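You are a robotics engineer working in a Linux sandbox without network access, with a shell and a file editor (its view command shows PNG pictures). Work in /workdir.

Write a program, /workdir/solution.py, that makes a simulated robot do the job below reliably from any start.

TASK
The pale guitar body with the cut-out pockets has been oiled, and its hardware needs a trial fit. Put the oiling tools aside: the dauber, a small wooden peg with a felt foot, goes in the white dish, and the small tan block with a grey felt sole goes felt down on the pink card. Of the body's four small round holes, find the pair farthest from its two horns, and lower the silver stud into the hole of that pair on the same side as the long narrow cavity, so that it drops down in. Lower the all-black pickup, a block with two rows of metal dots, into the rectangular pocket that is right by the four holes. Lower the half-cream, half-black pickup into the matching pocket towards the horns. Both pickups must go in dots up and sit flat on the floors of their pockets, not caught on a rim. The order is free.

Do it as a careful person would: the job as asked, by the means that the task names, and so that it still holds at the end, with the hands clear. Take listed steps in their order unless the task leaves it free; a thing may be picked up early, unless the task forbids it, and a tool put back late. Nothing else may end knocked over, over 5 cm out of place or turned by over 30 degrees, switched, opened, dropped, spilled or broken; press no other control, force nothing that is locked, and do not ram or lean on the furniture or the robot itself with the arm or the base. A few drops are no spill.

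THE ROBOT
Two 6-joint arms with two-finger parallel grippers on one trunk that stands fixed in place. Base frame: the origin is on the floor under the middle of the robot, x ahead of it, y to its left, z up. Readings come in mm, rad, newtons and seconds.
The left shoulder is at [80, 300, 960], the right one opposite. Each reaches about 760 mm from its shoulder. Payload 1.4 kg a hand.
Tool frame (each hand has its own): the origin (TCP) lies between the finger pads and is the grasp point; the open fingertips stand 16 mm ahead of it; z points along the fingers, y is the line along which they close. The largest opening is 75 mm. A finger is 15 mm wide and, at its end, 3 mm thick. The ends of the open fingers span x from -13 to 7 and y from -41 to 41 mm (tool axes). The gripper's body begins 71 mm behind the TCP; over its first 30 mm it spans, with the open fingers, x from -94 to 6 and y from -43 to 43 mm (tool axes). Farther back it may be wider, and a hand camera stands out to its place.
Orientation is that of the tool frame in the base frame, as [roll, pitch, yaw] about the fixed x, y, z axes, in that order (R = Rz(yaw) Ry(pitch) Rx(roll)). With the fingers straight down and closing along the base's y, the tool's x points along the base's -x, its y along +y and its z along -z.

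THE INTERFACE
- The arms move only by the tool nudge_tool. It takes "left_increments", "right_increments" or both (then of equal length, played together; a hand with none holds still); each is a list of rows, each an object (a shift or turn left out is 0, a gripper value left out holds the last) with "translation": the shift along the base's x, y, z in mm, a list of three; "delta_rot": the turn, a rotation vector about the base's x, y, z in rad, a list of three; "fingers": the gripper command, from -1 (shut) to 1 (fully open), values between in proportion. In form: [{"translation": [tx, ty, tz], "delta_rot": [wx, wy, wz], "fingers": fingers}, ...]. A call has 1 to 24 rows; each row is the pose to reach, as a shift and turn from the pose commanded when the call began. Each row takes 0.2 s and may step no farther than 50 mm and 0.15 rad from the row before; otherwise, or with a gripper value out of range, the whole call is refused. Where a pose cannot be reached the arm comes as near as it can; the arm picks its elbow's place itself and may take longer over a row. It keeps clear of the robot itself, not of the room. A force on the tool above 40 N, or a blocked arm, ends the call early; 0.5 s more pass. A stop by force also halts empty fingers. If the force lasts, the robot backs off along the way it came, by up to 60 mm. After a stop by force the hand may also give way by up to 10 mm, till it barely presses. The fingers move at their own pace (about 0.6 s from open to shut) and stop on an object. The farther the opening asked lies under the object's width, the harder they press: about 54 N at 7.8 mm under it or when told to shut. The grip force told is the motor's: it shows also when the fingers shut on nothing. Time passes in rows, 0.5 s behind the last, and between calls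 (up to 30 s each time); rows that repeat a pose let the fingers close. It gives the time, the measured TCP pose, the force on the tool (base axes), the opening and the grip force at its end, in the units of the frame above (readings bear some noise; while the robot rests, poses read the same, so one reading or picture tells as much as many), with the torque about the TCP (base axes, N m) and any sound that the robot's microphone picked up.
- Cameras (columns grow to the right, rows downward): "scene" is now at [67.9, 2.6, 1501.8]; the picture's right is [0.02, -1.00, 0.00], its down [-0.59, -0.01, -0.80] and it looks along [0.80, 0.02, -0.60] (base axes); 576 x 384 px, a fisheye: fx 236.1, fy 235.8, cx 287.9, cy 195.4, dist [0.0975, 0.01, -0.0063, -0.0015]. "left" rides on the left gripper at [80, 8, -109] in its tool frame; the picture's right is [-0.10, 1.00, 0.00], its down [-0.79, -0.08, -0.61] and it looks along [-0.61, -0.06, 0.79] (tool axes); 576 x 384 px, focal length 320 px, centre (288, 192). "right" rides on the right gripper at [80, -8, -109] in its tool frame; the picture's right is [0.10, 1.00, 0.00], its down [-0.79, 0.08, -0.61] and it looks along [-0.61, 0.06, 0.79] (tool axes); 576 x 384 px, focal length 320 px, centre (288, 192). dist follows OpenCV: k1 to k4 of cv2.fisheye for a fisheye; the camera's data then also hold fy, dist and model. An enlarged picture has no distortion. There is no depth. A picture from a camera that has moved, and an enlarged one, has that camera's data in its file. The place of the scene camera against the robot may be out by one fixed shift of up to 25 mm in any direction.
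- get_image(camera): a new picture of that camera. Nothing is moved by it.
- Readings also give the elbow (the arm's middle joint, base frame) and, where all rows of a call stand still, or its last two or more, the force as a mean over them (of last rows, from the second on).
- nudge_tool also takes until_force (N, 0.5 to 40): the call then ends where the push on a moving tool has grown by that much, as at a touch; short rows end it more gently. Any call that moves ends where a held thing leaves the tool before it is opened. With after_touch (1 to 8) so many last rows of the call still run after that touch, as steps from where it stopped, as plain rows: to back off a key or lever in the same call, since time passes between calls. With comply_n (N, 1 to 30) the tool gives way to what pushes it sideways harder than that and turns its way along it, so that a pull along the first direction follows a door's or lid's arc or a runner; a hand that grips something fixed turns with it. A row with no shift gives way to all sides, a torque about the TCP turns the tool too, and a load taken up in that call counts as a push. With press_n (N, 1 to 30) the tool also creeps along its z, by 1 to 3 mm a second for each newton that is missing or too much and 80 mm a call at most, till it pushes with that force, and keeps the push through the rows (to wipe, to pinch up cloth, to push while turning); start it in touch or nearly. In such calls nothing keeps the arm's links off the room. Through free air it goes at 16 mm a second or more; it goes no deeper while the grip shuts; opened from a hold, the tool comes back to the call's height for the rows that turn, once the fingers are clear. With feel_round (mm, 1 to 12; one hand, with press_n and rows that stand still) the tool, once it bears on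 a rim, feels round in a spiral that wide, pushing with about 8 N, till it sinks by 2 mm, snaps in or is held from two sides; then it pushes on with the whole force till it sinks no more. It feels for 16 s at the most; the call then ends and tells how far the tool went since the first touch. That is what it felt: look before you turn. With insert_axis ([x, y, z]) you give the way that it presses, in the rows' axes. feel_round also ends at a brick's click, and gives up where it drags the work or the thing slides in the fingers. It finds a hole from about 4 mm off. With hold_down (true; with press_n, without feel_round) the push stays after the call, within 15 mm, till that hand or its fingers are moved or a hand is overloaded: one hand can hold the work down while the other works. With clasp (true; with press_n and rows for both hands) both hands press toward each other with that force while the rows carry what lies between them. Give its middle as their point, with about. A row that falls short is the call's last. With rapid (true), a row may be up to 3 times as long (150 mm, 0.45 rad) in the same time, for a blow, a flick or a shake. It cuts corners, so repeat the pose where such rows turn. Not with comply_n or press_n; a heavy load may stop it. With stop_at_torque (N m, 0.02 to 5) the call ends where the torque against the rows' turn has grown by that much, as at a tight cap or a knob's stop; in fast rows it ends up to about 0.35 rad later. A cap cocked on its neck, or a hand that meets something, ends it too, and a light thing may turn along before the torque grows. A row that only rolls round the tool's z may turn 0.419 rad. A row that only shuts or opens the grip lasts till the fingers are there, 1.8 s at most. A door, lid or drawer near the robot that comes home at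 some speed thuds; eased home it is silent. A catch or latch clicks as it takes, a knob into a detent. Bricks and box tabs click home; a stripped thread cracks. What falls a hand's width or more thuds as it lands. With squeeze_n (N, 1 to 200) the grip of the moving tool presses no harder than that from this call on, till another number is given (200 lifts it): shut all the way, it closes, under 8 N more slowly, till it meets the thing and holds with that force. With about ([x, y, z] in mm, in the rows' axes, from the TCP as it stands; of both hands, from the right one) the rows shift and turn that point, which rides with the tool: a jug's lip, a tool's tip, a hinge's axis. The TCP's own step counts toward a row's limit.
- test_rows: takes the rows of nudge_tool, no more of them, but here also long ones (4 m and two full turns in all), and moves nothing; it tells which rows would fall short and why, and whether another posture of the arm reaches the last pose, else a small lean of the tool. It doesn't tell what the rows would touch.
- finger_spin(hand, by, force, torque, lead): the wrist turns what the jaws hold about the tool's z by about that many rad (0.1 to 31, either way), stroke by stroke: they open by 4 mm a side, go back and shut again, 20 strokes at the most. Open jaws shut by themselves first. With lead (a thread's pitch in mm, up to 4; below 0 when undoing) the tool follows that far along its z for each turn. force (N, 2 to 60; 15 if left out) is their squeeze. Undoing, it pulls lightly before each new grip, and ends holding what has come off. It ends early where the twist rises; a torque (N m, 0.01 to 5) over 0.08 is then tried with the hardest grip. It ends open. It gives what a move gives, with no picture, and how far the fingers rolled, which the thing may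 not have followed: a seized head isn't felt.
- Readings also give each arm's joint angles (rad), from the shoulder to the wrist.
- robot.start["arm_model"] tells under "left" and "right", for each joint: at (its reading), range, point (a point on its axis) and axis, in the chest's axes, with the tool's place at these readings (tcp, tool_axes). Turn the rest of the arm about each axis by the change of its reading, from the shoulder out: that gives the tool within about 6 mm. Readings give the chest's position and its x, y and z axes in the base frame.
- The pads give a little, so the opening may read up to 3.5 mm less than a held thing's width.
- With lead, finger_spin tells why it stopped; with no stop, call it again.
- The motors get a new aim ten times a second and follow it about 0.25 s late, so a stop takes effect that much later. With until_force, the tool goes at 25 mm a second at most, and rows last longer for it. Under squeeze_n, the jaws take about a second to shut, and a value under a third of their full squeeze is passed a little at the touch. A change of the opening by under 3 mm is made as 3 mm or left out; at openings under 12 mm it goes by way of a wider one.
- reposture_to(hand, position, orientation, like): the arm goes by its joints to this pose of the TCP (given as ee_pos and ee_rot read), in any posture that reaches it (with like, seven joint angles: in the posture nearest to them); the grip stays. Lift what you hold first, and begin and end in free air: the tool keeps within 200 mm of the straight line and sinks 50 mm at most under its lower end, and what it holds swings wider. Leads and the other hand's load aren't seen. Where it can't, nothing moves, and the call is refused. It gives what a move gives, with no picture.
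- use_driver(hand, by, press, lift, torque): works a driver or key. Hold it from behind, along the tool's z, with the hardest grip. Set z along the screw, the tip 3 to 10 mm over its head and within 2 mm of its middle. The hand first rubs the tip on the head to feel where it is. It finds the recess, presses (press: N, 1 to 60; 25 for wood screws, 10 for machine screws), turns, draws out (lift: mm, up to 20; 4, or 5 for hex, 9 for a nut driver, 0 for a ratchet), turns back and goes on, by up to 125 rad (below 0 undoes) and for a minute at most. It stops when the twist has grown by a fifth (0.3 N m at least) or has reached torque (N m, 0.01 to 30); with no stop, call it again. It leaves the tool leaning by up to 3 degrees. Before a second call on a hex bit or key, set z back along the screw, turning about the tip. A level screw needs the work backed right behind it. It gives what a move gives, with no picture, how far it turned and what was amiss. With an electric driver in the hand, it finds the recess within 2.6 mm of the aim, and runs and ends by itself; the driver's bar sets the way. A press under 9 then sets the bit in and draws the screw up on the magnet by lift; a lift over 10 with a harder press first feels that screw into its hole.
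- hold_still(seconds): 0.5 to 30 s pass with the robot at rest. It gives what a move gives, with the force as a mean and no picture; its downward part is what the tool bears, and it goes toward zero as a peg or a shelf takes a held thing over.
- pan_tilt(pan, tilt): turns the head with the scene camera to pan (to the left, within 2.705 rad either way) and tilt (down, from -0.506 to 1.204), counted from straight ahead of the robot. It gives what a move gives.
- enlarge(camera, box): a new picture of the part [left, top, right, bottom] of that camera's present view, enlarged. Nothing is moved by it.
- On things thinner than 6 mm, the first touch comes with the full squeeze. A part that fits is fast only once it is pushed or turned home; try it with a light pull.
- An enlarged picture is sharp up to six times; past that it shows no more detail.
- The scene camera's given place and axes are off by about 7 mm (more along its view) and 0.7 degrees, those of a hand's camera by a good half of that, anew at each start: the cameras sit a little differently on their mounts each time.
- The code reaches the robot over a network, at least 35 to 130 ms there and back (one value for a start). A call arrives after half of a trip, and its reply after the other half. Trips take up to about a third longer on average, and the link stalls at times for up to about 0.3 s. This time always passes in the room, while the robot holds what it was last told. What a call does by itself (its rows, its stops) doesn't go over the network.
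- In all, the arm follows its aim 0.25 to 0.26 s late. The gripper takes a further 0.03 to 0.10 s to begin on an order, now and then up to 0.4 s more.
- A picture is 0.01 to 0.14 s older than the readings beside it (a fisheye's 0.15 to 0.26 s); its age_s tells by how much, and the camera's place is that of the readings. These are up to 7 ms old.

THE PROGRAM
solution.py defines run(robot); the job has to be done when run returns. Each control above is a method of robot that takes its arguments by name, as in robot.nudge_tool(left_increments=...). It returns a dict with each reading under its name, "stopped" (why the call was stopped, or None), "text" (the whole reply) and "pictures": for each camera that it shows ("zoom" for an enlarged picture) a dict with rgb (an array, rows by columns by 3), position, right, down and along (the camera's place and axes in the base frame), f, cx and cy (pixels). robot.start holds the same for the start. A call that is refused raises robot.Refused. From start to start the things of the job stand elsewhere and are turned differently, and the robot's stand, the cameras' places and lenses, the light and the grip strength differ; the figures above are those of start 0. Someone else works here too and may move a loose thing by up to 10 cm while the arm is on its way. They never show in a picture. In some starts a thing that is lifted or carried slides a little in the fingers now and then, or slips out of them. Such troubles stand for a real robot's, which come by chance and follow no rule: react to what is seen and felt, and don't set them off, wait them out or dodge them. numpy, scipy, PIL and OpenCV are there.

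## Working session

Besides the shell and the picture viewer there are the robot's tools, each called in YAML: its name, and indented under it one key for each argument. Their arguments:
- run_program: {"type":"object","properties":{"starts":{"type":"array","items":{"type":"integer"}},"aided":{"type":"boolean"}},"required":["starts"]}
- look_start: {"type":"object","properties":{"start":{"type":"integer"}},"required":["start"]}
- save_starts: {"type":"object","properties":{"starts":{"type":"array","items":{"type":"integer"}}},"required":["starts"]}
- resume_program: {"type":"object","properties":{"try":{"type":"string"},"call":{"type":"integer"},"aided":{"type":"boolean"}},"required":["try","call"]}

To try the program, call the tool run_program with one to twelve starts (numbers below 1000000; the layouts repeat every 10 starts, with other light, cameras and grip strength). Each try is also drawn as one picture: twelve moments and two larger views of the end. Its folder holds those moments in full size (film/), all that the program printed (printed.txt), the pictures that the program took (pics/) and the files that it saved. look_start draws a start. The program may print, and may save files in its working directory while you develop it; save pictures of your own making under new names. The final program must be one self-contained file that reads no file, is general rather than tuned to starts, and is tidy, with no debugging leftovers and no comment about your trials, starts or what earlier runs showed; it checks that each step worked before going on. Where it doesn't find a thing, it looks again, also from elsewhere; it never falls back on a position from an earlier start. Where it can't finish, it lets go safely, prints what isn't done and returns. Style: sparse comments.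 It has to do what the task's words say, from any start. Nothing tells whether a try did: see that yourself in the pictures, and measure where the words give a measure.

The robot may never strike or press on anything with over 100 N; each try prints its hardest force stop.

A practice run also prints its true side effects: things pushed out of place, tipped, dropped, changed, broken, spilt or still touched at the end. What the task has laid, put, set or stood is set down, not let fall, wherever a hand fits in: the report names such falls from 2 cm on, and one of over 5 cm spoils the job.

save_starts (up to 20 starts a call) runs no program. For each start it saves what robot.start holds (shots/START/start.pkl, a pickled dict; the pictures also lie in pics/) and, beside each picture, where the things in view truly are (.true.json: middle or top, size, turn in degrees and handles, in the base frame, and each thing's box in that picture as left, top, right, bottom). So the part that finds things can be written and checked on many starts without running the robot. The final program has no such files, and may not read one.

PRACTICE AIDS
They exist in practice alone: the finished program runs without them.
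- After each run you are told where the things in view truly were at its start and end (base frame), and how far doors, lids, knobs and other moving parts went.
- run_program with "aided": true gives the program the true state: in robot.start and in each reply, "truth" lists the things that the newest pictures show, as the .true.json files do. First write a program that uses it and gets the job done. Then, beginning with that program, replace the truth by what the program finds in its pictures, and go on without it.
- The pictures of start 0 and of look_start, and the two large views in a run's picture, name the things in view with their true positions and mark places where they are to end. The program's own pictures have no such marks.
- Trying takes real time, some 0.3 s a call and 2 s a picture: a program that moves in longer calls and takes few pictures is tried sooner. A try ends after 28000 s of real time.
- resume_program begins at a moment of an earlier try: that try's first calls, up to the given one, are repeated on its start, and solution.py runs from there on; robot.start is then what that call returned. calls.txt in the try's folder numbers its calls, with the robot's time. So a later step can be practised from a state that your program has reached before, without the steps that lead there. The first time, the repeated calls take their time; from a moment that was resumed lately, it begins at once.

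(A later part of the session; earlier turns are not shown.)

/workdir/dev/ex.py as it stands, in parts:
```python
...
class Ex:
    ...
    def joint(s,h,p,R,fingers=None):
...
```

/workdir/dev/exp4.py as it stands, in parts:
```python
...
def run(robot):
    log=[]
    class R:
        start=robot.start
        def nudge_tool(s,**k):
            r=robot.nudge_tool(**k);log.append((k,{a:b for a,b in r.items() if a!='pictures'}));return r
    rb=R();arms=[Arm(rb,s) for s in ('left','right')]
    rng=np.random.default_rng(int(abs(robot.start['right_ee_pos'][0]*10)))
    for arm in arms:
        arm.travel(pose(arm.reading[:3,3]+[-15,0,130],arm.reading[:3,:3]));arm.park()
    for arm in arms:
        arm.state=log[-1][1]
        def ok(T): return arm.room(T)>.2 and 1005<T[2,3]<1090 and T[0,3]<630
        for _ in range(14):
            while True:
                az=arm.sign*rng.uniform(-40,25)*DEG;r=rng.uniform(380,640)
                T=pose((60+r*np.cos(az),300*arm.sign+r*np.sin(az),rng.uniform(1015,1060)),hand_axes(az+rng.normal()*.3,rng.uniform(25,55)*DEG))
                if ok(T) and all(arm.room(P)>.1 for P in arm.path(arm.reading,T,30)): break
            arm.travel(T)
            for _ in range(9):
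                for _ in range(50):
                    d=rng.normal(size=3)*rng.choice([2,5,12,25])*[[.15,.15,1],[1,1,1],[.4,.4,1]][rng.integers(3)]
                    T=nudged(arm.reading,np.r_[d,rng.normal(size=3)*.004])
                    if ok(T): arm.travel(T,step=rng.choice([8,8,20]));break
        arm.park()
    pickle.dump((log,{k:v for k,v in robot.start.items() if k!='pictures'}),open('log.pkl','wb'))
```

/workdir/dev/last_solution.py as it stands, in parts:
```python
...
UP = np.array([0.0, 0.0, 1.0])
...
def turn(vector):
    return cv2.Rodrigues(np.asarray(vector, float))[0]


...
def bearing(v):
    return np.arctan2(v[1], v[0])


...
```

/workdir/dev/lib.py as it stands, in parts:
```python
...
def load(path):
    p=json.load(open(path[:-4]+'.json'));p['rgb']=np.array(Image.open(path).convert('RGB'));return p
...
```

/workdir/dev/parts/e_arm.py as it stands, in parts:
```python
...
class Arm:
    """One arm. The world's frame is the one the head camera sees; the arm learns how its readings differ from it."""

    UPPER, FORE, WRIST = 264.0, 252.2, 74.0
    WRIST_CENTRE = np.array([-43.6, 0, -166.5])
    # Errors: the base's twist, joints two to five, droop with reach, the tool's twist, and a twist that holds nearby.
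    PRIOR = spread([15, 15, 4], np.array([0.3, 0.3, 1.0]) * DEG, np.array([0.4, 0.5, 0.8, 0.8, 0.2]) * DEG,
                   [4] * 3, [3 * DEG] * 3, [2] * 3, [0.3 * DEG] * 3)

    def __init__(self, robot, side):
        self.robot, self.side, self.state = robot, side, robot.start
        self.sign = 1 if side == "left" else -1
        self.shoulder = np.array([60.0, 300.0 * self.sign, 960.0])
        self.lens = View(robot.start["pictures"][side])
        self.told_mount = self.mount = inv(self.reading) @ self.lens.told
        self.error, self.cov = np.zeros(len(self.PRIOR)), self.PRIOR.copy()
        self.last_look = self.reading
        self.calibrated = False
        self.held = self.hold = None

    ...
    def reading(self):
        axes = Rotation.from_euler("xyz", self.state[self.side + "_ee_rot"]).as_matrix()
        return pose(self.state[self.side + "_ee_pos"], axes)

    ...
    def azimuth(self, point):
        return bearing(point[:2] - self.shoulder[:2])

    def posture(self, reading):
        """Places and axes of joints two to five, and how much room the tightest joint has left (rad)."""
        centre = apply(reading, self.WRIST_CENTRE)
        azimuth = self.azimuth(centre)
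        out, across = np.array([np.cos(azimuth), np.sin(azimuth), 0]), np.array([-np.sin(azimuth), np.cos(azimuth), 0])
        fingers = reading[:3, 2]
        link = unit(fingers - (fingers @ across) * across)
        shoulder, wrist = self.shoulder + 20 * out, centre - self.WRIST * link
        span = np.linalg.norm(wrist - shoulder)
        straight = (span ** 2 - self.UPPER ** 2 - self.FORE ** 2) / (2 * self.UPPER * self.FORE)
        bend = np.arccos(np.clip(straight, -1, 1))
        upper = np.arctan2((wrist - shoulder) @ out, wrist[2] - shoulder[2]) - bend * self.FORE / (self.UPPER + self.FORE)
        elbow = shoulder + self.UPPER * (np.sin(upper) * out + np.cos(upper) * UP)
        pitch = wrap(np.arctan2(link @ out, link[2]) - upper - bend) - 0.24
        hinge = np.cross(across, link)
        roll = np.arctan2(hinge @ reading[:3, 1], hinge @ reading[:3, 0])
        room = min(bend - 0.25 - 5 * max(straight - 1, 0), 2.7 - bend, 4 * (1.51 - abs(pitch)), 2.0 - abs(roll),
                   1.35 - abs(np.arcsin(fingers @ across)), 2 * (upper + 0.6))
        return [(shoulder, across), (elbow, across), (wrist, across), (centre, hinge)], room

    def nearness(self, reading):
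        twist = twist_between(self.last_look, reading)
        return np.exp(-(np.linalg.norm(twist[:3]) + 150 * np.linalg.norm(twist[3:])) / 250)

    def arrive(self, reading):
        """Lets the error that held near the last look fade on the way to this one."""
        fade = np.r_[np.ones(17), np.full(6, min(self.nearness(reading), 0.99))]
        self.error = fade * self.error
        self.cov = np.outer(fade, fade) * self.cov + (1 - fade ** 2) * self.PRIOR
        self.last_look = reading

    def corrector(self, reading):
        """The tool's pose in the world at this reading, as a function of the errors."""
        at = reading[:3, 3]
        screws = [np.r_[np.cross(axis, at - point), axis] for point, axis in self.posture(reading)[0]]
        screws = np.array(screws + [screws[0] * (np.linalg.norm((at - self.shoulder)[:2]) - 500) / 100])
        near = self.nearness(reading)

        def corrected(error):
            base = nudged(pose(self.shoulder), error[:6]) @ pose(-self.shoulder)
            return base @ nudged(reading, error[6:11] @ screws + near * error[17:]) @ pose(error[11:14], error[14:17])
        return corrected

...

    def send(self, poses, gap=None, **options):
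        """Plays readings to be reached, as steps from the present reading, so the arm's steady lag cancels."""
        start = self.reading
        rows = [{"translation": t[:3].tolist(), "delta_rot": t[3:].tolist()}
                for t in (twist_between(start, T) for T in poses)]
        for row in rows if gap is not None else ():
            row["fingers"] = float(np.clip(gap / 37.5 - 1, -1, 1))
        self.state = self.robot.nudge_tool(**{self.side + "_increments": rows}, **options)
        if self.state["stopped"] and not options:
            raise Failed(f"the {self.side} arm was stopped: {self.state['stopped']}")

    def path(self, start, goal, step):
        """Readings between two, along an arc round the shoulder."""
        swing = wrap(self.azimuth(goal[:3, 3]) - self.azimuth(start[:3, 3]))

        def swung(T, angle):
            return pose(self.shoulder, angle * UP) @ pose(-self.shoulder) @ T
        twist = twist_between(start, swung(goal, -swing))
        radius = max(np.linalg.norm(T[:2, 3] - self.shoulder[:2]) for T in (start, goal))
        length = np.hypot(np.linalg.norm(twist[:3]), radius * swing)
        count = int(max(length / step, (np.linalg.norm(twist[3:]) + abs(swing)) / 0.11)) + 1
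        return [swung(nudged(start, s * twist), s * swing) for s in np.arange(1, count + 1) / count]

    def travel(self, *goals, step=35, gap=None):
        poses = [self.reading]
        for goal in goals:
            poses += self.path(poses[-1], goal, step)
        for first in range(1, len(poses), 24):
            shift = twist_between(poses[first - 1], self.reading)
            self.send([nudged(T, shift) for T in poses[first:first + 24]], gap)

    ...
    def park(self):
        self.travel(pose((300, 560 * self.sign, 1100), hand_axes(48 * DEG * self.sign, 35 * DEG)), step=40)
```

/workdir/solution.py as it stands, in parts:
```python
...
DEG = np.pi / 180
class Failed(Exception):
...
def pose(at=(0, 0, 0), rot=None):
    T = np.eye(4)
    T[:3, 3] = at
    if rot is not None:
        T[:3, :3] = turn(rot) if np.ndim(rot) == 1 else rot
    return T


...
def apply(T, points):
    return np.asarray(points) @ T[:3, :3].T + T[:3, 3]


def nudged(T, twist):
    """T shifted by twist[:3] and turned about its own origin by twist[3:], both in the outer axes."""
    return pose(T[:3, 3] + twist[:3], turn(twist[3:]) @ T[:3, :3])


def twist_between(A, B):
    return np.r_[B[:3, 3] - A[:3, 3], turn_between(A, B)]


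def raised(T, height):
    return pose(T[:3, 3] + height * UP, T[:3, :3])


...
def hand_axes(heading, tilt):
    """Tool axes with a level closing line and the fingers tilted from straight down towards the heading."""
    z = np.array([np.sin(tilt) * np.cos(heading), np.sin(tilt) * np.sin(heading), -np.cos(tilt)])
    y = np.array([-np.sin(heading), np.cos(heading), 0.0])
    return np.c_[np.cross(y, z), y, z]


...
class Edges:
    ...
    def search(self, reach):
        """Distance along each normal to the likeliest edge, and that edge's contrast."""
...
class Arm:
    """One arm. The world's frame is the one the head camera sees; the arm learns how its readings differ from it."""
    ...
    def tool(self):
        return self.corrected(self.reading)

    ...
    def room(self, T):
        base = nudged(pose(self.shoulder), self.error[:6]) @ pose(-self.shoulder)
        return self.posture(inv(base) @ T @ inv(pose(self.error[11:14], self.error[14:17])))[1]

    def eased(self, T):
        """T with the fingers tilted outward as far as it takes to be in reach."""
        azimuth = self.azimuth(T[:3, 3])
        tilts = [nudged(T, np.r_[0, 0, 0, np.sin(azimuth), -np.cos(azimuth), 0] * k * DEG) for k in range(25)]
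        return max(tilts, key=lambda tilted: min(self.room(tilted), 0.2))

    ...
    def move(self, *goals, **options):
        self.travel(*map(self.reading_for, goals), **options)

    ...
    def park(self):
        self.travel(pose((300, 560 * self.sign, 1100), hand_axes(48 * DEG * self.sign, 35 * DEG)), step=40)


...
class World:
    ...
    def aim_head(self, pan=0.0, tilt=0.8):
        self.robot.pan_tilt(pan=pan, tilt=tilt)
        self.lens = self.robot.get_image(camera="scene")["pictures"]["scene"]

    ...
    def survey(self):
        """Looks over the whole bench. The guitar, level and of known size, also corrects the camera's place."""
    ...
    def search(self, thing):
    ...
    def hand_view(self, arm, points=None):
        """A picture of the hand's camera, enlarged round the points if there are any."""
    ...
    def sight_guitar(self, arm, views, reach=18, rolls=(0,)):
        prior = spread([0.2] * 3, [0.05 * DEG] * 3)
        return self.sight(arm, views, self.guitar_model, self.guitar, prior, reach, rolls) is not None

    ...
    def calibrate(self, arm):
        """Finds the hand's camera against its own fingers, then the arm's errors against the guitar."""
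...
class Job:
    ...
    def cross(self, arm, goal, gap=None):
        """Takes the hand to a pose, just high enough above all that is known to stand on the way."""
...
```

View /workdir/m.png

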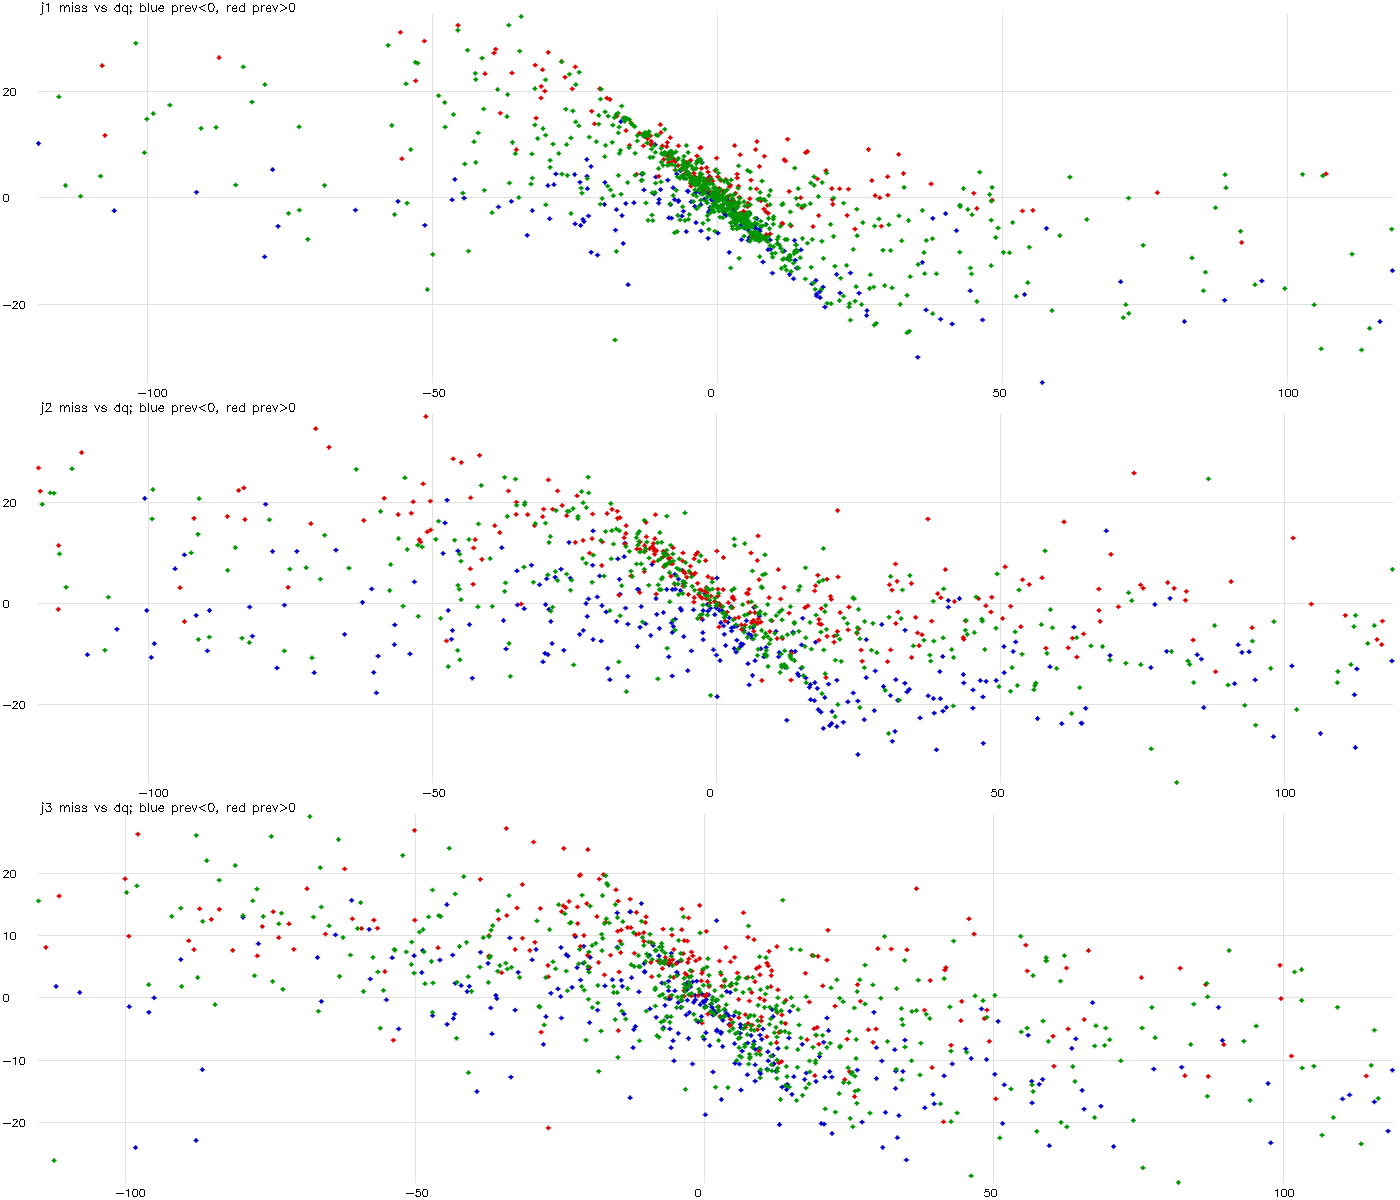

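```bash
cd /workdir/dev; cat > fr5.py <<'E'
from fr1 import *
D=pickle.load(open('fr4.pkl','rb'))
def sim(j,b,D,wide=1.0,g=1.0):
    lag={'left':0,'right':0};res=[];run=None
    for d in D:
        l0=l=lag[d['side']]
        for dq in np.diff(d['qs'][:,j]):
            l=np.clip(l+dq,min(-b,l),max(b,l))
        pred=-(l-l0);m=(d['q1']-d['qs'][-1])[j]
        res.append(m-pred);lag[d['side']]=np.clip(l-g*(m-pred),-wide*b,wide*b)
    return np.array(res)
small=np.array([np.linalg.norm(d['T'][:3,3]-d['T0'][:3,3])<60 for d in D])
B=[];R=[]
for j in range(6):
    best=min((sim(j,b,D,w,g)[small].std(),b,w,g) for b in np.arange(.002,.018,.001) for w in (1,1.5,3) for g in (.5,.75,1))
    print(j,np.array(best)*[1e3,1e3,1,1],'raw',sim(j,0,D)[small].std()*1e3,[round(min((sim(j,b,[d for d in D if d['run']==r and d['side']==s],best[2],best[3]).std(),b) for b in np.arange(.002,.02,.001))[1]*1e3) for r in sorted({d['run'] for d in D}) for s in ('left','right')])
    R.append(sim(j,best[1],D,*best[2:]))
R=np.array(R).T
def loc(d,t):
    az=bearing(d['T'][:2,3]-[60,300 if d['side']=='left' else -300]);return turn(-az*UP)@t[:3]
raw=np.array([loc(d,d['miss']) for d in D]);res=np.array([loc(d,d['J']@r) for d,r in zip(D,R)])
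for m,n in ((small,'small'),(~small,'large')):
    print(n,m.sum(),'raw',raw[m].std(0),np.abs(raw[m]).max(0),'res',res[m].std(0),np.abs(res[m]).max(0),np.percentile(np.abs(res[m]),95,axis=0))
rad=np.array([[np.linalg.norm(T[:2,3]-[60,300 if d['side']=='left' else -300]) for T in (d['T0'],d['T'])] for d in D])
print(np.polyfit(np.diff(rad[~small]).ravel(),res[~small,2],1)*100)
print('short calls: res by rows',[(n,res[[small[i] and len(d['qs'])-1==n for i,d in enumerate(D)]].std(0)) for n in (1,2,3)])
E
python3 fr5.py
```

```text
0 [1.99 3.   3.   0.5 ] raw 3.610826864603364 [3, 2, 3, 3, 3, 3, 2, 3]
1 [ 3.62 11.    3.    0.5 ] raw 10.001172692969792 [11, 11, 11, 10, 9, 11, 10, 8]
2 [6.47 8.   1.5  0.5 ] raw 11.6618684013881 [7, 8, 8, 8, 8, 8, 9, 8]
3 [5.67 7.   1.5  0.5 ] raw 9.671128488219695 [7, 7, 6, 6, 6, 7, 8, 7]
4 [3.26 6.   1.5  0.75] raw 5.565578704623905 [6, 7, 6, 5, 5, 5, 5, 4]
5 [2.5  5.   1.5  0.75] raw 4.7837252656833655 [4, 5, 5, 5, 5, 5, 4, 4]
small 1009 raw [1.59 1.2  3.8 ] [ 8.28  4.96 19.19] res [0.78 0.76 1.67] [ 3.43  2.57 11.41] [1.57 1.54 3.41]
large 135 raw [2.65 2.12 4.5 ] [ 7.86  5.84 10.85] res [1.3  1.5  3.08] [ 4.05  5.5  10.83] [2.52 3.03 7.22]
[-1.23 26.43]
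short calls: res by rows [(1, array([0.73, 0.71, 1.56])), (2, array([0.84, 0.82, 2.06])), (3, array([0.82, 0.95, 1.46]))]
```

```bash
cd /workdir; python3 - <<'E'
p='dev/parts/e_arm.py';s=open(p).read()
s=s.replace('''                   [4] * 3, [3 * DEG] * 3, [2] * 3, [0.3 * DEG] * 3)
''','''                   [4] * 3, [3 * DEG] * 3, [2] * 3, [0.3 * DEG] * 3)
    BANDS = np.array([5, 10, 7, 6, 5, 4.5]) / 1000  # how far each joint trails its aim through friction and play
    PLAY = 0.0025  # the first joint's share of that which its reading does not show
''')
s=s.replace('''        self.last_look = self.reading
        self.calibrated''','''        self.last_look = self.reading
        self.slack, self.play = np.zeros(6), 0.0
        self.calibrated''')
s=s.replace('''        """Places and axes of joints two to five, and how much room the tightest joint has left (rad)."""''','''        """Places and axes of the joints, and how much room the tightest of them has left (rad)."""''')
s=s.replace('''        return [(shoulder, across), (elbow, across), (wrist, across), (centre, hinge)], room
''','''        return [(shoulder - 20 * out, UP), (shoulder, across), (elbow, across), (wrist, across), (centre, hinge),
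                (centre, fingers)], room

    def screws(self, reading):
        """The tool's twist for a unit turn of each joint, a row to the joint."""
        return np.array([np.r_[np.cross(axis, reading[:3, 3] - point), axis] for point, axis in self.posture(reading)[0]])
''')
s=s.replace('''        self.cov = np.outer(fade, fade) * self.cov + (1 - fade ** 2) * self.PRIOR
''','''        self.cov = np.outer(fade, fade) * self.cov + (1 - fade ** 2) * self.PRIOR
        if self.nearness(reading) < 0.999:
            loose = self.screws(reading) * np.array([[1.2], [0.3], [0.3], [0.5], [2.5], [2.5]]) / 1000
            self.cov[17:, 17:] += loose.T @ loose
''')
s=s.replace('''        at = reading[:3, 3]
        screws = [np.r_[np.cross(axis, at - point), axis] for point, axis in self.posture(reading)[0]]
        screws = np.array(screws + [screws[0] * (np.linalg.norm((at - self.shoulder)[:2]) - 500) / 100])
        near = self.nearness(reading)
''','''        screws, near = self.screws(reading), self.nearness(reading)
        droop = screws[1] * (np.linalg.norm(reading[:2, 3] - self.shoulder[:2]) - 500) / 100
''')
s=s.replace('''            return base @ nudged(reading, error[6:11] @ screws + near * error[17:]) @ pose(error[11:14], error[14:17])''','''            twist = np.r_[self.play, error[6:10], 0] @ screws + error[10] * droop + near * error[17:]
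            return base @ nudged(reading, twist) @ pose(error[11:14], error[14:17])''')
i=s.index("    def send(self");j=s.index("    def path(self")
s=s[:i]+'''    def send(self, poses, gap=None):
        """Plays readings to be reached as steps from the present one, and takes up each joint's slack on the way."""
        start, slack, rows = self.reading, self.slack, []
        taken_up = slack @ self.screws(start)
        for before, T in zip([start] + poses, poses):
            screws = self.screws(T)
            limit = np.maximum(self.BANDS, np.abs(slack))
            slack = np.clip(slack + 4 * np.linalg.solve(screws.T, twist_between(before, T)), -limit, limit)
            twist = twist_between(start, nudged(T, slack @ screws - taken_up))
            rows.append({"translation": twist[:3].tolist(), "delta_rot": twist[3:].tolist()})
            if gap is not None:
                rows[-1]["fingers"] = float(np.clip(gap / 37.5 - 1, -1, 1))
        turned = self.state[self.side + "_joint angles"][0]
        self.state = self.robot.nudge_tool(**{self.side + "_increments": rows})
        play = np.clip(self.play + turned - self.state[self.side + "_joint angles"][0], -self.PLAY, self.PLAY)
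        miss = np.linalg.solve(screws.T, twist_between(poses[-1], self.reading)) + np.r_[play - self.play, [0] * 5]
        self.slack, self.play = np.clip(slack - 0.6 * miss, -1.4 * self.BANDS, 1.4 * self.BANDS), play
        if self.state["stopped"]:
            raise Failed(f"the {self.side} arm was stopped: {self.state['stopped']}")

'''+s[j:]
s=s.replace("(np.linalg.norm(twist[3:]) + abs(swing)) / 0.11)","(np.linalg.norm(twist[3:]) + abs(swing)) / 0.085)")
s=s.replace("def travel(self, *goals, step=35, gap=None)","def travel(self, *goals, step=25, gap=None)")
s=s.replace("hand_axes(48 * DEG * self.sign, 35 * DEG)), step=40)","hand_axes(48 * DEG * self.sign, 35 * DEG)))")
open(p,'w').write(s)
s=open('dev/exp4.py').read()
s=s.replace("    for arm in arms:\n        arm.state=log[-1][1]\n","    out=[]\n    for arm in arms:\n        arm.state=log[-1][1]\n        def go(T,**k):\n            p=arm.play;d=np.linalg.norm(T[:3,3]-arm.reading[:3,3]);arm.travel(T,**k);m=twist_between(T,arm.reading)+(arm.play-p)*arm.screws(T)[0];out.append(np.r_[d,turn(-arm.azimuth(T[:3,3])*UP)@m[:3]])\n")
s=s.replace("            arm.travel(T)\n","            go(T)\n").replace("arm.travel(T,step=rng","go(T,step=rng")
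s=s.replace("    pickle.dump(","    out=np.array(out)\n    for a,b in ((0,3),(3,8),(8,60),(60,999)):\n        m=out[(out[:,0]>a)&(out[:,0]<=b),1:];print(a,b,len(m),m.std(0).round(1),np.abs(m).max(0).round(1))\n    pickle.dump(")
open('dev/exp4.py','w').write(s)
E
cat dev/parts/*.py dev/exp4.py > solution.py
```

```text
(no output)
```

run_program:
  starts: [21,27]

```text
start 21: the program ran to its end; ended at 334 s after 286 calls; force stops 0; side effects: none; picture: runs/018_start21/film.png
truly, at the start (base frame, mm): lower tailpiece hole top [522.0, 28.0, 916.0], turned -15.0 degrees; felt oil dauber middle [564.0, -163.0, 943.0], turned -90.0 degrees; felt waxing block middle [530.0, 140.0, 958.0], turned -90.0 degrees; build card middle [460.0, 447.0, 901.0], turned 138.0 degrees; black pickup middle [567.0, 328.0, 910.0], turned -121.0 degrees; bridge pickup pocket top [563.0, -55.0, 924.0], turned -90.0 degrees; cream striped pickup middle [460.0, -270.0, 910.0], turned -90.0 degrees; neck pickup pocket top [564.0, -153.0, 924.0], turned -90.0 degrees; tool drawer middle [600.0, 370.0, 740.0], slid to 0.0 (shut 0.0, open 360.0); hardware drawer middle [600.0, -410.0, 740.0], slid to 0.0 (shut 0.0, open 360.0); guitar body middle [569.0, -56.0, 921.0], turned -90.0 degrees; drilled stud holder middle [705.0, -400.0, 911.0], turned -108.0 degrees; clamp drawer middle [600.0, -20.0, 740.0], slid to 0.0 (shut 0.0, open 360.0)
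truly, at the end (base frame, mm): lower tailpiece hole top [522.0, 28.0, 916.0], turned -15.0 degrees; felt oil dauber middle [564.0, -163.0, 943.0], turned -90.0 degrees; white oil dish middle [501.0, -419.0, 918.0], turned 48.0 degrees; felt waxing block middle [530.0, 140.0, 958.0], turned -90.0 degrees; build card middle [460.0, 447.0, 901.0], turned 138.0 degrees; black pickup middle [567.0, 328.0, 910.0], turned -121.0 degrees; bridge pickup pocket top [563.0, -55.0, 924.0], turned -90.0 degrees; cream striped pickup middle [460.0, -270.0, 910.0], turned -90.0 degrees; neck pickup pocket top [564.0, -153.0, 924.0], turned -90.0 degrees
truly, parts that move: tool drawer slides from 0 (shut) to 360 (open) mm: 0 at the start, 0 to 0 on the way, 0 at the end; hardware drawer slides from 0 (shut) to 360 (open) mm: 0 at the start, 0 to 0 on the way, 0 at the end; clamp drawer slides from 0 (shut) to 360 (open) mm: 0 at the start, 0 to 0 on the way, 0 at the end
0 3 61 [0.8 1.6 1.3] [1.8 3.8 3.4]
3 8 73 [0.8 1.4 1.6] [2.3 4.7 3.8]
8 60 118 [0.7 1.5 1.5] [2.  3.8 5.5]
60 999 28 [1.2 2.3 1.8] [3.1 5.2 4.3]

start 27: the program ran to its end; ended at 355 s after 289 calls; force stops 0; side effects: none; picture: runs/018_start27/film.png
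truly, at the start (base frame, mm): bridge stud middle [550.0, -250.0, 918.0], turned -90.0 degrees; lower tailpiece hole top [522.0, 28.0, 916.0], turned -15.0 degrees; felt oil dauber middle [564.0, -163.0, 943.0], turned -90.0 degrees; white oil dish middle [497.0, -395.0, 918.0], turned -118.0 degrees; felt waxing block middle [530.0, 140.0, 958.0], turned -90.0 degrees; build card middle [482.0, 449.0, 901.0], turned 67.0 degrees; black pickup middle [612.0, 243.0, 910.0], turned 103.0 degrees; bridge pickup pocket top [563.0, -55.0, 924.0], turned -90.0 degrees; cream striped pickup middle [460.0, -270.0, 910.0], turned -90.0 degrees; neck pickup pocket top [564.0, -153.0, 924.0], turned -90.0 degrees; tool drawer middle [600.0, 370.0, 740.0], slid to 0.0 (shut 0.0, open 360.0); hardware drawer middle [600.0, -410.0, 740.0], slid to 0.0 (shut 0.0, open 360.0); guitar body middle [569.0, -56.0, 921.0], turned -90.0 degrees; drilled stud holder middle [705.0, -400.0, 911.0], turned -108.0 degrees; clamp drawer middle [600.0, -20.0, 740.0], slid to 0.0 (shut 0.0, open 360.0)
truly, at the end (base frame, mm): bridge stud middle [550.0, -250.0, 918.0], turned -90.0 degrees; lower tailpiece hole top [522.0, 28.0, 916.0], turned -15.0 degrees; felt oil dauber middle [564.0, -163.0, 943.0], turned -90.0 degrees; white oil dish middle [497.0, -395.0, 918.0], turned -118.0 degrees; felt waxing block middle [530.0, 140.0, 958.0], turned -90.0 degrees; build card middle [482.0, 449.0, 901.0], turned 67.0 degrees; black pickup middle [612.0, 243.0, 910.0], turned 103.0 degrees; bridge pickup pocket top [563.0, -55.0, 924.0], turned -90.0 degrees; cream striped pickup middle [460.0, -270.0, 910.0], turned -90.0 degrees; neck pickup pocket top [564.0, -153.0, 924.0], turned -90.0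 degrees
truly, parts that move: tool drawer slides from 0 (shut) to 360 (open) mm: 0 at the start, 0 to 0 on the way, 0 at the end; hardware drawer slides from 0 (shut) to 360 (open) mm: 0 at the start, 0 to 0 on the way, 0 at the end; clamp drawer slides from 0 (shut) to 360 (open) mm: 0 at the start, 0 to 0 on the way, 0 at the end
0 3 61 [0.8 1.5 1.3] [3.3 3.8 3.5]
3 8 77 [0.9 1.5 2.5] [2.4 4.2 8.1]
8 60 117 [1.1 2.1 2.1] [3.  6.6 5.5]
60 999 25 [1.1 2.7 3.1] [2.6 5.4 7.5]
```

```bash
cd /workdir; cat > dev/exp5.py <<'E'
def run(robot):
    job=Job(robot);world=job.world
    for arm in job.arms:
        arm.travel(pose(arm.reading[:3, 3] + [-15, 0, 110], arm.reading[:3, :3]));arm.park()
    world.aim_head();world.survey()
    for thing in world.things: world.search(thing)
    world.calibrate(arm)
    at=apply(world.guitar,[-51,72,70]);az=arm.azimuth(at)
    base=arm.eased(pose(at,hand_axes(az,40*DEG)));job.cross(arm,base,20)
    rng=np.random.default_rng(1)
    world.sight_guitar(arm,[world.hand_view(arm)])
    res={}
    sets=((5,5,4.5),(3.3,3,3),(2.5,0,0),(4,0,0))
    for rep in range(7):
      for b0,b4,b5 in sets:
        arm.BANDS=np.array([b0,10,7,6,b4,b5])/1000
        goal=nudged(base,np.r_[rng.normal(size=2)*2.5,0,0,0,0]);seq=[]
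        for it in range(4):
            g=raised(goal,6-3*it);m=twist_between(arm.tool,g)
            if it: m[3:]=0
            arm.move(nudged(arm.tool,m*[.8,.8,1,.8,.8,.8]),step=8);pred=arm.tool
            world.sight_guitar(arm,[world.hand_view(arm)])
            seq.append(np.r_[turn(-az*UP)@(arm.tool[:3,3]-g[:3,3]),(turn(-az*UP)@(arm.tool[:3,3]-pred[:3,3]))[1]])
        res.setdefault((b0,b4,b5),[]).append(seq)
    np.set_printoptions(precision=2,suppress=True,linewidth=200)
    for k,v in res.items(): print(k,*np.sqrt((np.array(v)**2).mean(0)).T)
E
cat dev/parts/*.py dev/exp5.py > solution.py
```

```text
(no output)
```

run_program:
  starts: [22,23,27]

```text
start 22: the program ran to its end; ended at 158 s after 245 calls; force stops 0; side effects: none; picture: runs/019_start22/film.png
truly, at the start (base frame, mm): lower tailpiece hole top [522.0, 28.0, 916.0], turned -15.0 degrees; felt oil dauber middle [564.0, -163.0, 943.0], turned -90.0 degrees; felt waxing block middle [530.0, 140.0, 958.0], turned -90.0 degrees; black pickup middle [474.0, 311.0, 910.0], turned -49.0 degrees; bridge pickup pocket top [563.0, -55.0, 924.0], turned -90.0 degrees; cream striped pickup middle [460.0, -270.0, 910.0], turned -90.0 degrees; neck pickup pocket top [564.0, -153.0, 924.0], turned -90.0 degrees; tool drawer middle [600.0, 370.0, 740.0], slid to 0.0 (shut 0.0, open 360.0); hardware drawer middle [600.0, -410.0, 740.0], slid to 0.0 (shut 0.0, open 360.0); guitar body middle [569.0, -56.0, 921.0], turned -90.0 degrees; drilled stud holder middle [705.0, -400.0, 911.0], turned -108.0 degrees; clamp drawer middle [600.0, -20.0, 740.0], slid to 0.0 (shut 0.0, open 360.0)
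truly, at the end (base frame, mm): lower tailpiece hole top [522.0, 28.0, 916.0], turned -15.0 degrees; felt oil dauber middle [564.0, -163.0, 943.0], turned -90.0 degrees; felt waxing block middle [530.0, 140.0, 958.0], turned -90.0 degrees; build card middle [542.0, 436.0, 901.0], turned -59.0 degrees; black pickup middle [474.0, 311.0, 910.0], turned -49.0 degrees; bridge pickup pocket top [563.0, -55.0, 924.0], turned -90.0 degrees; cream striped pickup middle [460.0, -270.0, 910.0], turned -90.0 degrees; neck pickup pocket top [564.0, -153.0, 924.0], turned -90.0 degrees; guitar body middle [569.0, -56.0, 921.0], turned -90.0 degrees; clamp drawer middle [600.0, -20.0, 740.0], slid to 0.0 (shut 0.0, open 360.0); wax tin lid middle [792.0, -92.0, 920.0], turned -62.0 degrees; wood paring middle [745.0, 294.0, 901.0], turned -20.0 degrees; cream pickup bobbin middle [892.0, 45.0, 906.0], turned -102.0 degrees; rough heel block middle [887.0, -72.0, 917.0], turned 70.0 degrees; black pickup bobbin middle [880.0, 130.0, 906.0], turned -55.0 degrees; sanding block middle [808.0, -267.0, 915.0], turned -10.0 degrees
truly, parts that move: tool drawer slides from 0 (shut) to 360 (open) mm: 0 at the start, 0 to 0 on the way, 0 at the end; hardware drawer slides from 0 (shut) to 360 (open) mm: 0 at the start, 0 to 0 on the way, 0 at the end; clamp drawer slides from 0 (shut) to 360 (open) mm: 0 at the start, 0 to 0 on the way, 0 at the end
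(5, 5, 4.5) [0.96 0.38 0.46 0.71] [1.99 0.59 0.48 0.56] [2.94 2.58 1.74 2.6 ] [0.38 0.52 0.47 0.4 ]
(3.3, 3, 3) [0.79 0.81 1.17 0.99] [2.25 1.18 1.05 0.91] [3.42 3.87 1.52 2.3 ] [0.28 0.38 0.54 0.38]
(2.5, 0, 0) [0.97 0.66 0.55 0.62] [1.85 1.02 0.96 0.66] [3.06 3.28 1.64 3.34] [0.42 0.38 0.36 0.45]
(4, 0, 0) [0.76 0.72 0.65 0.62] [1.87 1.19 0.68 0.66] [4.77 4.71 1.22 1.52] [0.16 0.24 0.27 0.42]

start 23: the program ran to its end; ended at 153 s after 246 calls; force stops 0; side effects: none; picture: runs/019_start23/film.png
truly, at the start (base frame, mm): bridge stud middle [600.0, -200.0, 918.0], turned -90.0 degrees; lower tailpiece hole top [572.0, 78.0, 916.0], turned -15.0 degrees; felt oil dauber middle [614.0, -113.0, 943.0], turned -90.0 degrees; white oil dish middle [636.0, -332.0, 918.0], turned 49.0 degrees; felt waxing block middle [580.0, 190.0, 958.0], turned -90.0 degrees; build card middle [488.0, 367.0, 901.0], turned -72.0 degrees; bridge pickup pocket top [613.0, -5.0, 924.0], turned -90.0 degrees; cream striped pickup middle [510.0, -220.0, 910.0], turned -90.0 degrees; neck pickup pocket top [614.0, -103.0, 924.0], turned -90.0 degrees; hardware drawer middle [650.0, -360.0, 740.0], slid to 0.0 (shut 0.0, open 360.0); tool drawer middle [650.0, 420.0, 740.0], slid to 0.0 (shut 0.0, open 360.0); guitar body middle [619.0, -6.0, 921.0], turned -90.0 degrees; drilled stud holder middle [755.0, -350.0, 911.0], turned -108.0 degrees; clamp drawer middle [650.0, 30.0, 740.0], slid to 0.0 (shut 0.0, open 360.0)
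truly, at the end (base frame, mm): lower tailpiece hole top [572.0, 78.0, 916.0], turned -15.0 degrees; white oil dish middle [636.0, -332.0, 918.0], turned 49.0 degrees; felt waxing block middle [580.0, 190.0, 958.0], turned -90.0 degrees; build card middle [488.0, 367.0, 901.0], turned -72.0 degrees; black pickup middle [597.0, 404.0, 910.0], turned 96.0 degrees; guitar body middle [619.0, -6.0, 921.0], turned -90.0 degrees; clamp drawer middle [650.0, 30.0, 740.0], slid to 0.0 (shut 0.0, open 360.0); wax tin lid middle [842.0, -42.0, 920.0], turned -62.0 degrees; rough heel block middle [937.0, -22.0, 917.0], turned 70.0 degrees; cream pickup bobbin middle [942.0, 95.0, 906.0], turned -102.0 degrees; black pickup bobbin middle [930.0, 180.0, 906.0], turned -55.0 degrees; rough maple caul middle [917.0, -130.0, 911.0], turned 115.0 degrees; sanding block middle [858.0, -217.0, 915.0], turned -10.0 degrees; winder switch middle [974.0, 38.0, 930.0], turned to -14.0 degrees (shut -14.0, open 14.0); counter zero key middle [980.0, 71.0, 928.0], slid to -0.0 (shut 0.0, open 2.0); lid middle [935.0, 275.0, 1023.0], turned -125.0 degrees
truly, parts that move: hardware drawer slides from 0 (shut) to 360 (open) mm: 0 at the start, 0 to 0 on the way, 0 at the end; tool drawer slides from 0 (shut) to 360 (open) mm: 0 at the start, 0 to 0 on the way, 0 at the end; clamp drawer slides from 0 (shut) to 360 (open) mm: 0 at the start, 0 to 0 on the way, 0 at the end; winder switch turns from -14 (shut) to 14 (open) degrees: -14 at the start, -14 to -14 on the way, -14 at the end; counter zero key slides from 0 (shut) to 2 (open) mm: -0 at the start, -0 to -0 on the way, -0 at the end
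(5, 5, 4.5) [0.98 0.75 1.2  0.72] [1.39 1.15 0.43 0.54] [4.84 3.88 2.04 3.57] [0.54 0.37 0.38 0.32]
(3.3, 3, 3) [1.54 0.87 1.1  1.08] [2.06 1.03 0.98 0.74] [5.24 4.86 3.57 2.79] [0.52 0.15 0.3  0.13]
(2.5, 0, 0) [0.8  0.85 0.94 0.68] [1.89 1.1  1.36 1.37] [5.01 3.44 2.26 2.07] [0.22 0.21 0.72 0.56]
(4, 0, 0) [0.83 0.72 0.56 0.56] [1.49 0.83 0.52 0.44] [4.33 1.89 2.08 2.97] [0.11 0.22 0.41 0.5 ]

start 27: the program ran to its end; ended at 144 s after 246 calls; force stops 0; side effects: none; picture: runs/019_start27/film.png
truly, at the start (base frame, mm): bridge stud middle [550.0, -250.0, 918.0], turned -90.0 degrees; lower tailpiece hole top [522.0, 28.0, 916.0], turned -15.0 degrees; felt oil dauber middle [564.0, -163.0, 943.0], turned -90.0 degrees; white oil dish middle [497.0, -395.0, 918.0], turned -118.0 degrees; felt waxing block middle [530.0, 140.0, 958.0], turned -90.0 degrees; build card middle [482.0, 449.0, 901.0], turned 67.0 degrees; black pickup middle [612.0, 243.0, 910.0], turned 103.0 degrees; bridge pickup pocket top [563.0, -55.0, 924.0], turned -90.0 degrees; cream striped pickup middle [460.0, -270.0, 910.0], turned -90.0 degrees; neck pickup pocket top [564.0, -153.0, 924.0], turned -90.0 degrees; tool drawer middle [600.0, 370.0, 740.0], slid to 0.0 (shut 0.0, open 360.0); hardware drawer middle [600.0, -410.0, 740.0], slid to 0.0 (shut 0.0, open 360.0); guitar body middle [569.0, -56.0, 921.0], turned -90.0 degrees; drilled stud holder middle [705.0, -400.0, 911.0], turned -108.0 degrees; clamp drawer middle [600.0, -20.0, 740.0], slid to 0.0 (shut 0.0, open 360.0)
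truly, at the end (base frame, mm): lower tailpiece hole top [522.0, 28.0, 916.0], turned -15.0 degrees; felt oil dauber middle [564.0, -163.0, 943.0], turned -90.0 degrees; felt waxing block middle [530.0, 140.0, 958.0], turned -90.0 degrees; build card middle [482.0, 449.0, 901.0], turned 67.0 degrees; black pickup middle [612.0, 243.0, 910.0], turned 103.0 degrees; bridge pickup pocket top [563.0, -55.0, 924.0], turned -90.0 degrees; cream striped pickup middle [460.0, -270.0, 910.0], turned -90.0 degrees; neck pickup pocket top [564.0, -153.0, 924.0], turned -90.0 degrees; guitar body middle [569.0, -56.0, 921.0], turned -90.0 degrees; clamp drawer middle [600.0, -20.0, 740.0], slid to 0.0 (shut 0.0, open 360.0); wax tin lid middle [792.0, -92.0, 920.0], turned -62.0 degrees; paste wax tin middle [792.0, -92.0, 911.0], turned -62.0 degrees; wood paring middle [745.0, 294.0, 901.0], turned -20.0 degrees; rough heel block middle [887.0, -72.0, 917.0], turned 70.0 degrees; cream pickup bobbin middle [892.0, 45.0, 906.0], turned -102.0 degrees; black pickup bobbin middle [880.0, 130.0, 906.0], turned -55.0 degrees
truly, parts that move: tool drawer slides from 0 (shut) to 360 (open) mm: 0 at the start, 0 to 0 on the way, 0 at the end; hardware drawer slides from 0 (shut) to 360 (open) mm: 0 at the start, 0 to 0 on the way, 0 at the end; clamp drawer slides from 0 (shut) to 360 (open) mm: 0 at the start, 0 to 0 on the way, 0 at the end
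(5, 5, 4.5) [1.85 1.11 1.   0.66] [1.77 1.01 0.66 0.45] [6.1  4.55 3.61 2.63] [0.3  0.3  0.2  0.55]
(3.3, 3, 3) [1.98 0.85 1.07 2.7 ] [1.37 0.9  0.53 0.75] [3.56 4.75 7.1  6.72] [0.42 0.29 0.45 0.41]
(2.5, 0, 0) [1.66 2.25 1.36 1.05] [1.73 0.6  0.64 0.66] [3.76 4.87 4.   2.91] [0.23 0.42 0.37 0.37]
(4, 0, 0) [0.88 1.34 1.41 1.14] [2.   1.16 0.83 0.75] [3.93 4.9  4.75 1.07] [0.22 0.3  0.35 0.44]
```

```bash
cd /workdir; cat > dev/exp6.py <<'E'
import pickle
def run(robot):
    log=[]
    class R:
        start=robot.start
        def nudge_tool(s,**k):
            r=robot.nudge_tool(**k);log.append((k,{a:b for a,b in r.items() if a!='pictures'}));return r
    rb=R();arms=[Arm(rb,s) for s in ('left','right')]
    rng=np.random.default_rng(int(abs(robot.start['right_ee_pos'][0]*10)))
    for arm in arms:
        arm.travel(pose(arm.reading[:3,3]+[-15,0,130],arm.reading[:3,:3]));arm.park()
    out=[]
    for arm in arms:
        arm.state=log[-1][1]
        for r,t in ((565,40),(635,52),(520,30),(450,30)):
          az=-arm.sign*30*DEG
          base=pose((60+r*np.cos(az),300*arm.sign+r*np.sin(az),1005),hand_axes(az,t*DEG))
          arm.travel(raised(base,25))
          for rep in range(6):
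            goal=nudged(base,np.r_[rng.normal(size=2)*2.5,0,0,0,0]);slow=rep%2
            for it in range(6):
                m=twist_between(arm.reading,raised(goal,15-3*it));T=nudged(arm.reading,m*[.8,.8,1,.8,.8,.8]);s0=arm.slack.copy();T0=arm.reading
                n=[1,4][slow]
                arm.send([nudged(T0,twist_between(T0,T)*(i+1)/n) for i in range(n)])
                J=arm.screws(T).T;miss=twist_between(T,arm.reading)
                out.append(dict(side=arm.side,r=r,slow=slow,it=it,want=np.linalg.solve(J,twist_between(T0,T)),miss=np.linalg.solve(J,miss),s0=s0,s1=arm.slack.copy(),c=turn(-az*UP)@miss[:3],room=arm.room(T),i=len(log)-1))
        arm.park()
    pickle.dump((log,{k:v for k,v in robot.start.items() if k!='pictures'},out),open('log.pkl','wb'))
E
cat dev/parts/*.py dev/exp6.py > solution.py
```

```text
(no output)
```

run_program:
  starts: [23,27]

```text
start 23: the program ran to its end; ended at 372 s after 306 calls; force stops 0; side effects: none; picture: runs/020_start23/film.png
truly, at the start (base frame, mm): bridge stud middle [600.0, -200.0, 918.0], turned -90.0 degrees; lower tailpiece hole top [572.0, 78.0, 916.0], turned -15.0 degrees; felt oil dauber middle [614.0, -113.0, 943.0], turned -90.0 degrees; white oil dish middle [636.0, -332.0, 918.0], turned 49.0 degrees; felt waxing block middle [580.0, 190.0, 958.0], turned -90.0 degrees; build card middle [488.0, 367.0, 901.0], turned -72.0 degrees; bridge pickup pocket top [613.0, -5.0, 924.0], turned -90.0 degrees; cream striped pickup middle [510.0, -220.0, 910.0], turned -90.0 degrees; neck pickup pocket top [614.0, -103.0, 924.0], turned -90.0 degrees; hardware drawer middle [650.0, -360.0, 740.0], slid to 0.0 (shut 0.0, open 360.0); tool drawer middle [650.0, 420.0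, 740.0], slid to 0.0 (shut 0.0, open 360.0); guitar body middle [619.0, -6.0, 921.0], turned -90.0 degrees; drilled stud holder middle [755.0, -350.0, 911.0], turned -108.0 degrees; clamp drawer middle [650.0, 30.0, 740.0], slid to 0.0 (shut 0.0, open 360.0)
truly, at the end (base frame, mm): bridge stud middle [600.0, -200.0, 918.0], turned -90.0 degrees; lower tailpiece hole top [572.0, 78.0, 916.0], turned -15.0 degrees; felt oil dauber middle [614.0, -113.0, 943.0], turned -90.0 degrees; white oil dish middle [636.0, -332.0, 918.0], turned 49.0 degrees; felt waxing block middle [580.0, 190.0, 958.0], turned -90.0 degrees; build card middle [488.0, 367.0, 901.0], turned -72.0 degrees; black pickup middle [597.0, 404.0, 910.0], turned 96.0 degrees; bridge pickup pocket top [613.0, -5.0, 924.0], turned -90.0 degrees; cream striped pickup middle [510.0, -220.0, 910.0], turned -90.0 degrees; neck pickup pocket top [614.0, -103.0, 924.0], turned -90.0 degrees
truly, parts that move: hardware drawer slides from 0 (shut) to 360 (open) mm: 0 at the start, 0 to 0 on the way, 0 at the end; tool drawer slides from 0 (shut) to 360 (open) mm: 0 at the start, 0 to 0 on the way, 0 at the end; clamp drawer slides from 0 (shut) to 360 (open) mm: 0 at the start, 0 to 0 on the way, 0 at the end

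start 27: the program ran to its end; ended at 360 s after 306 calls; force stops 0; side effects: none; picture: runs/020_start27/film.png
truly, at the start (base frame, mm): bridge stud middle [550.0, -250.0, 918.0], turned -90.0 degrees; lower tailpiece hole top [522.0, 28.0, 916.0], turned -15.0 degrees; felt oil dauber middle [564.0, -163.0, 943.0], turned -90.0 degrees; white oil dish middle [497.0, -395.0, 918.0], turned -118.0 degrees; felt waxing block middle [530.0, 140.0, 958.0], turned -90.0 degrees; build card middle [482.0, 449.0, 901.0], turned 67.0 degrees; black pickup middle [612.0, 243.0, 910.0], turned 103.0 degrees; bridge pickup pocket top [563.0, -55.0, 924.0], turned -90.0 degrees; cream striped pickup middle [460.0, -270.0, 910.0], turned -90.0 degrees; neck pickup pocket top [564.0, -153.0, 924.0], turned -90.0 degrees; tool drawer middle [600.0, 370.0, 740.0], slid to 0.0 (shut 0.0, open 360.0); hardware drawer middle [600.0, -410.0, 740.0], slid to 0.0 (shut 0.0, open 360.0); guitar body middle [569.0, -56.0, 921.0], turned -90.0 degrees; drilled stud holder middle [705.0, -400.0, 911.0], turned -108.0 degrees; clamp drawer middle [600.0, -20.0, 740.0], slid to 0.0 (shut 0.0, open 360.0)
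truly, at the end (base frame, mm): bridge stud middle [550.0, -250.0, 918.0], turned -90.0 degrees; lower tailpiece hole top [522.0, 28.0, 916.0], turned -15.0 degrees; felt oil dauber middle [564.0, -163.0, 943.0], turned -90.0 degrees; white oil dish middle [497.0, -395.0, 918.0], turned -118.0 degrees; felt waxing block middle [530.0, 140.0, 958.0], turned -90.0 degrees; build card middle [482.0, 449.0, 901.0], turned 67.0 degrees; black pickup middle [612.0, 243.0, 910.0], turned 103.0 degrees; bridge pickup pocket top [563.0, -55.0, 924.0], turned -90.0 degrees; cream striped pickup middle [460.0, -270.0, 910.0], turned -90.0 degrees; neck pickup pocket top [564.0, -153.0, 924.0], turned -90.0 degrees
truly, parts that move: tool drawer slides from 0 (shut) to 360 (open) mm: 0 at the start, 0 to 0 on the way, 0 at the end; hardware drawer slides from 0 (shut) to 360 (open) mm: 0 at the start, 0 to 0 on the way, 0 at the end; clamp drawer slides from 0 (shut) to 360 (open) mm: 0 at the start, 0 to 0 on the way, 0 at the end
```

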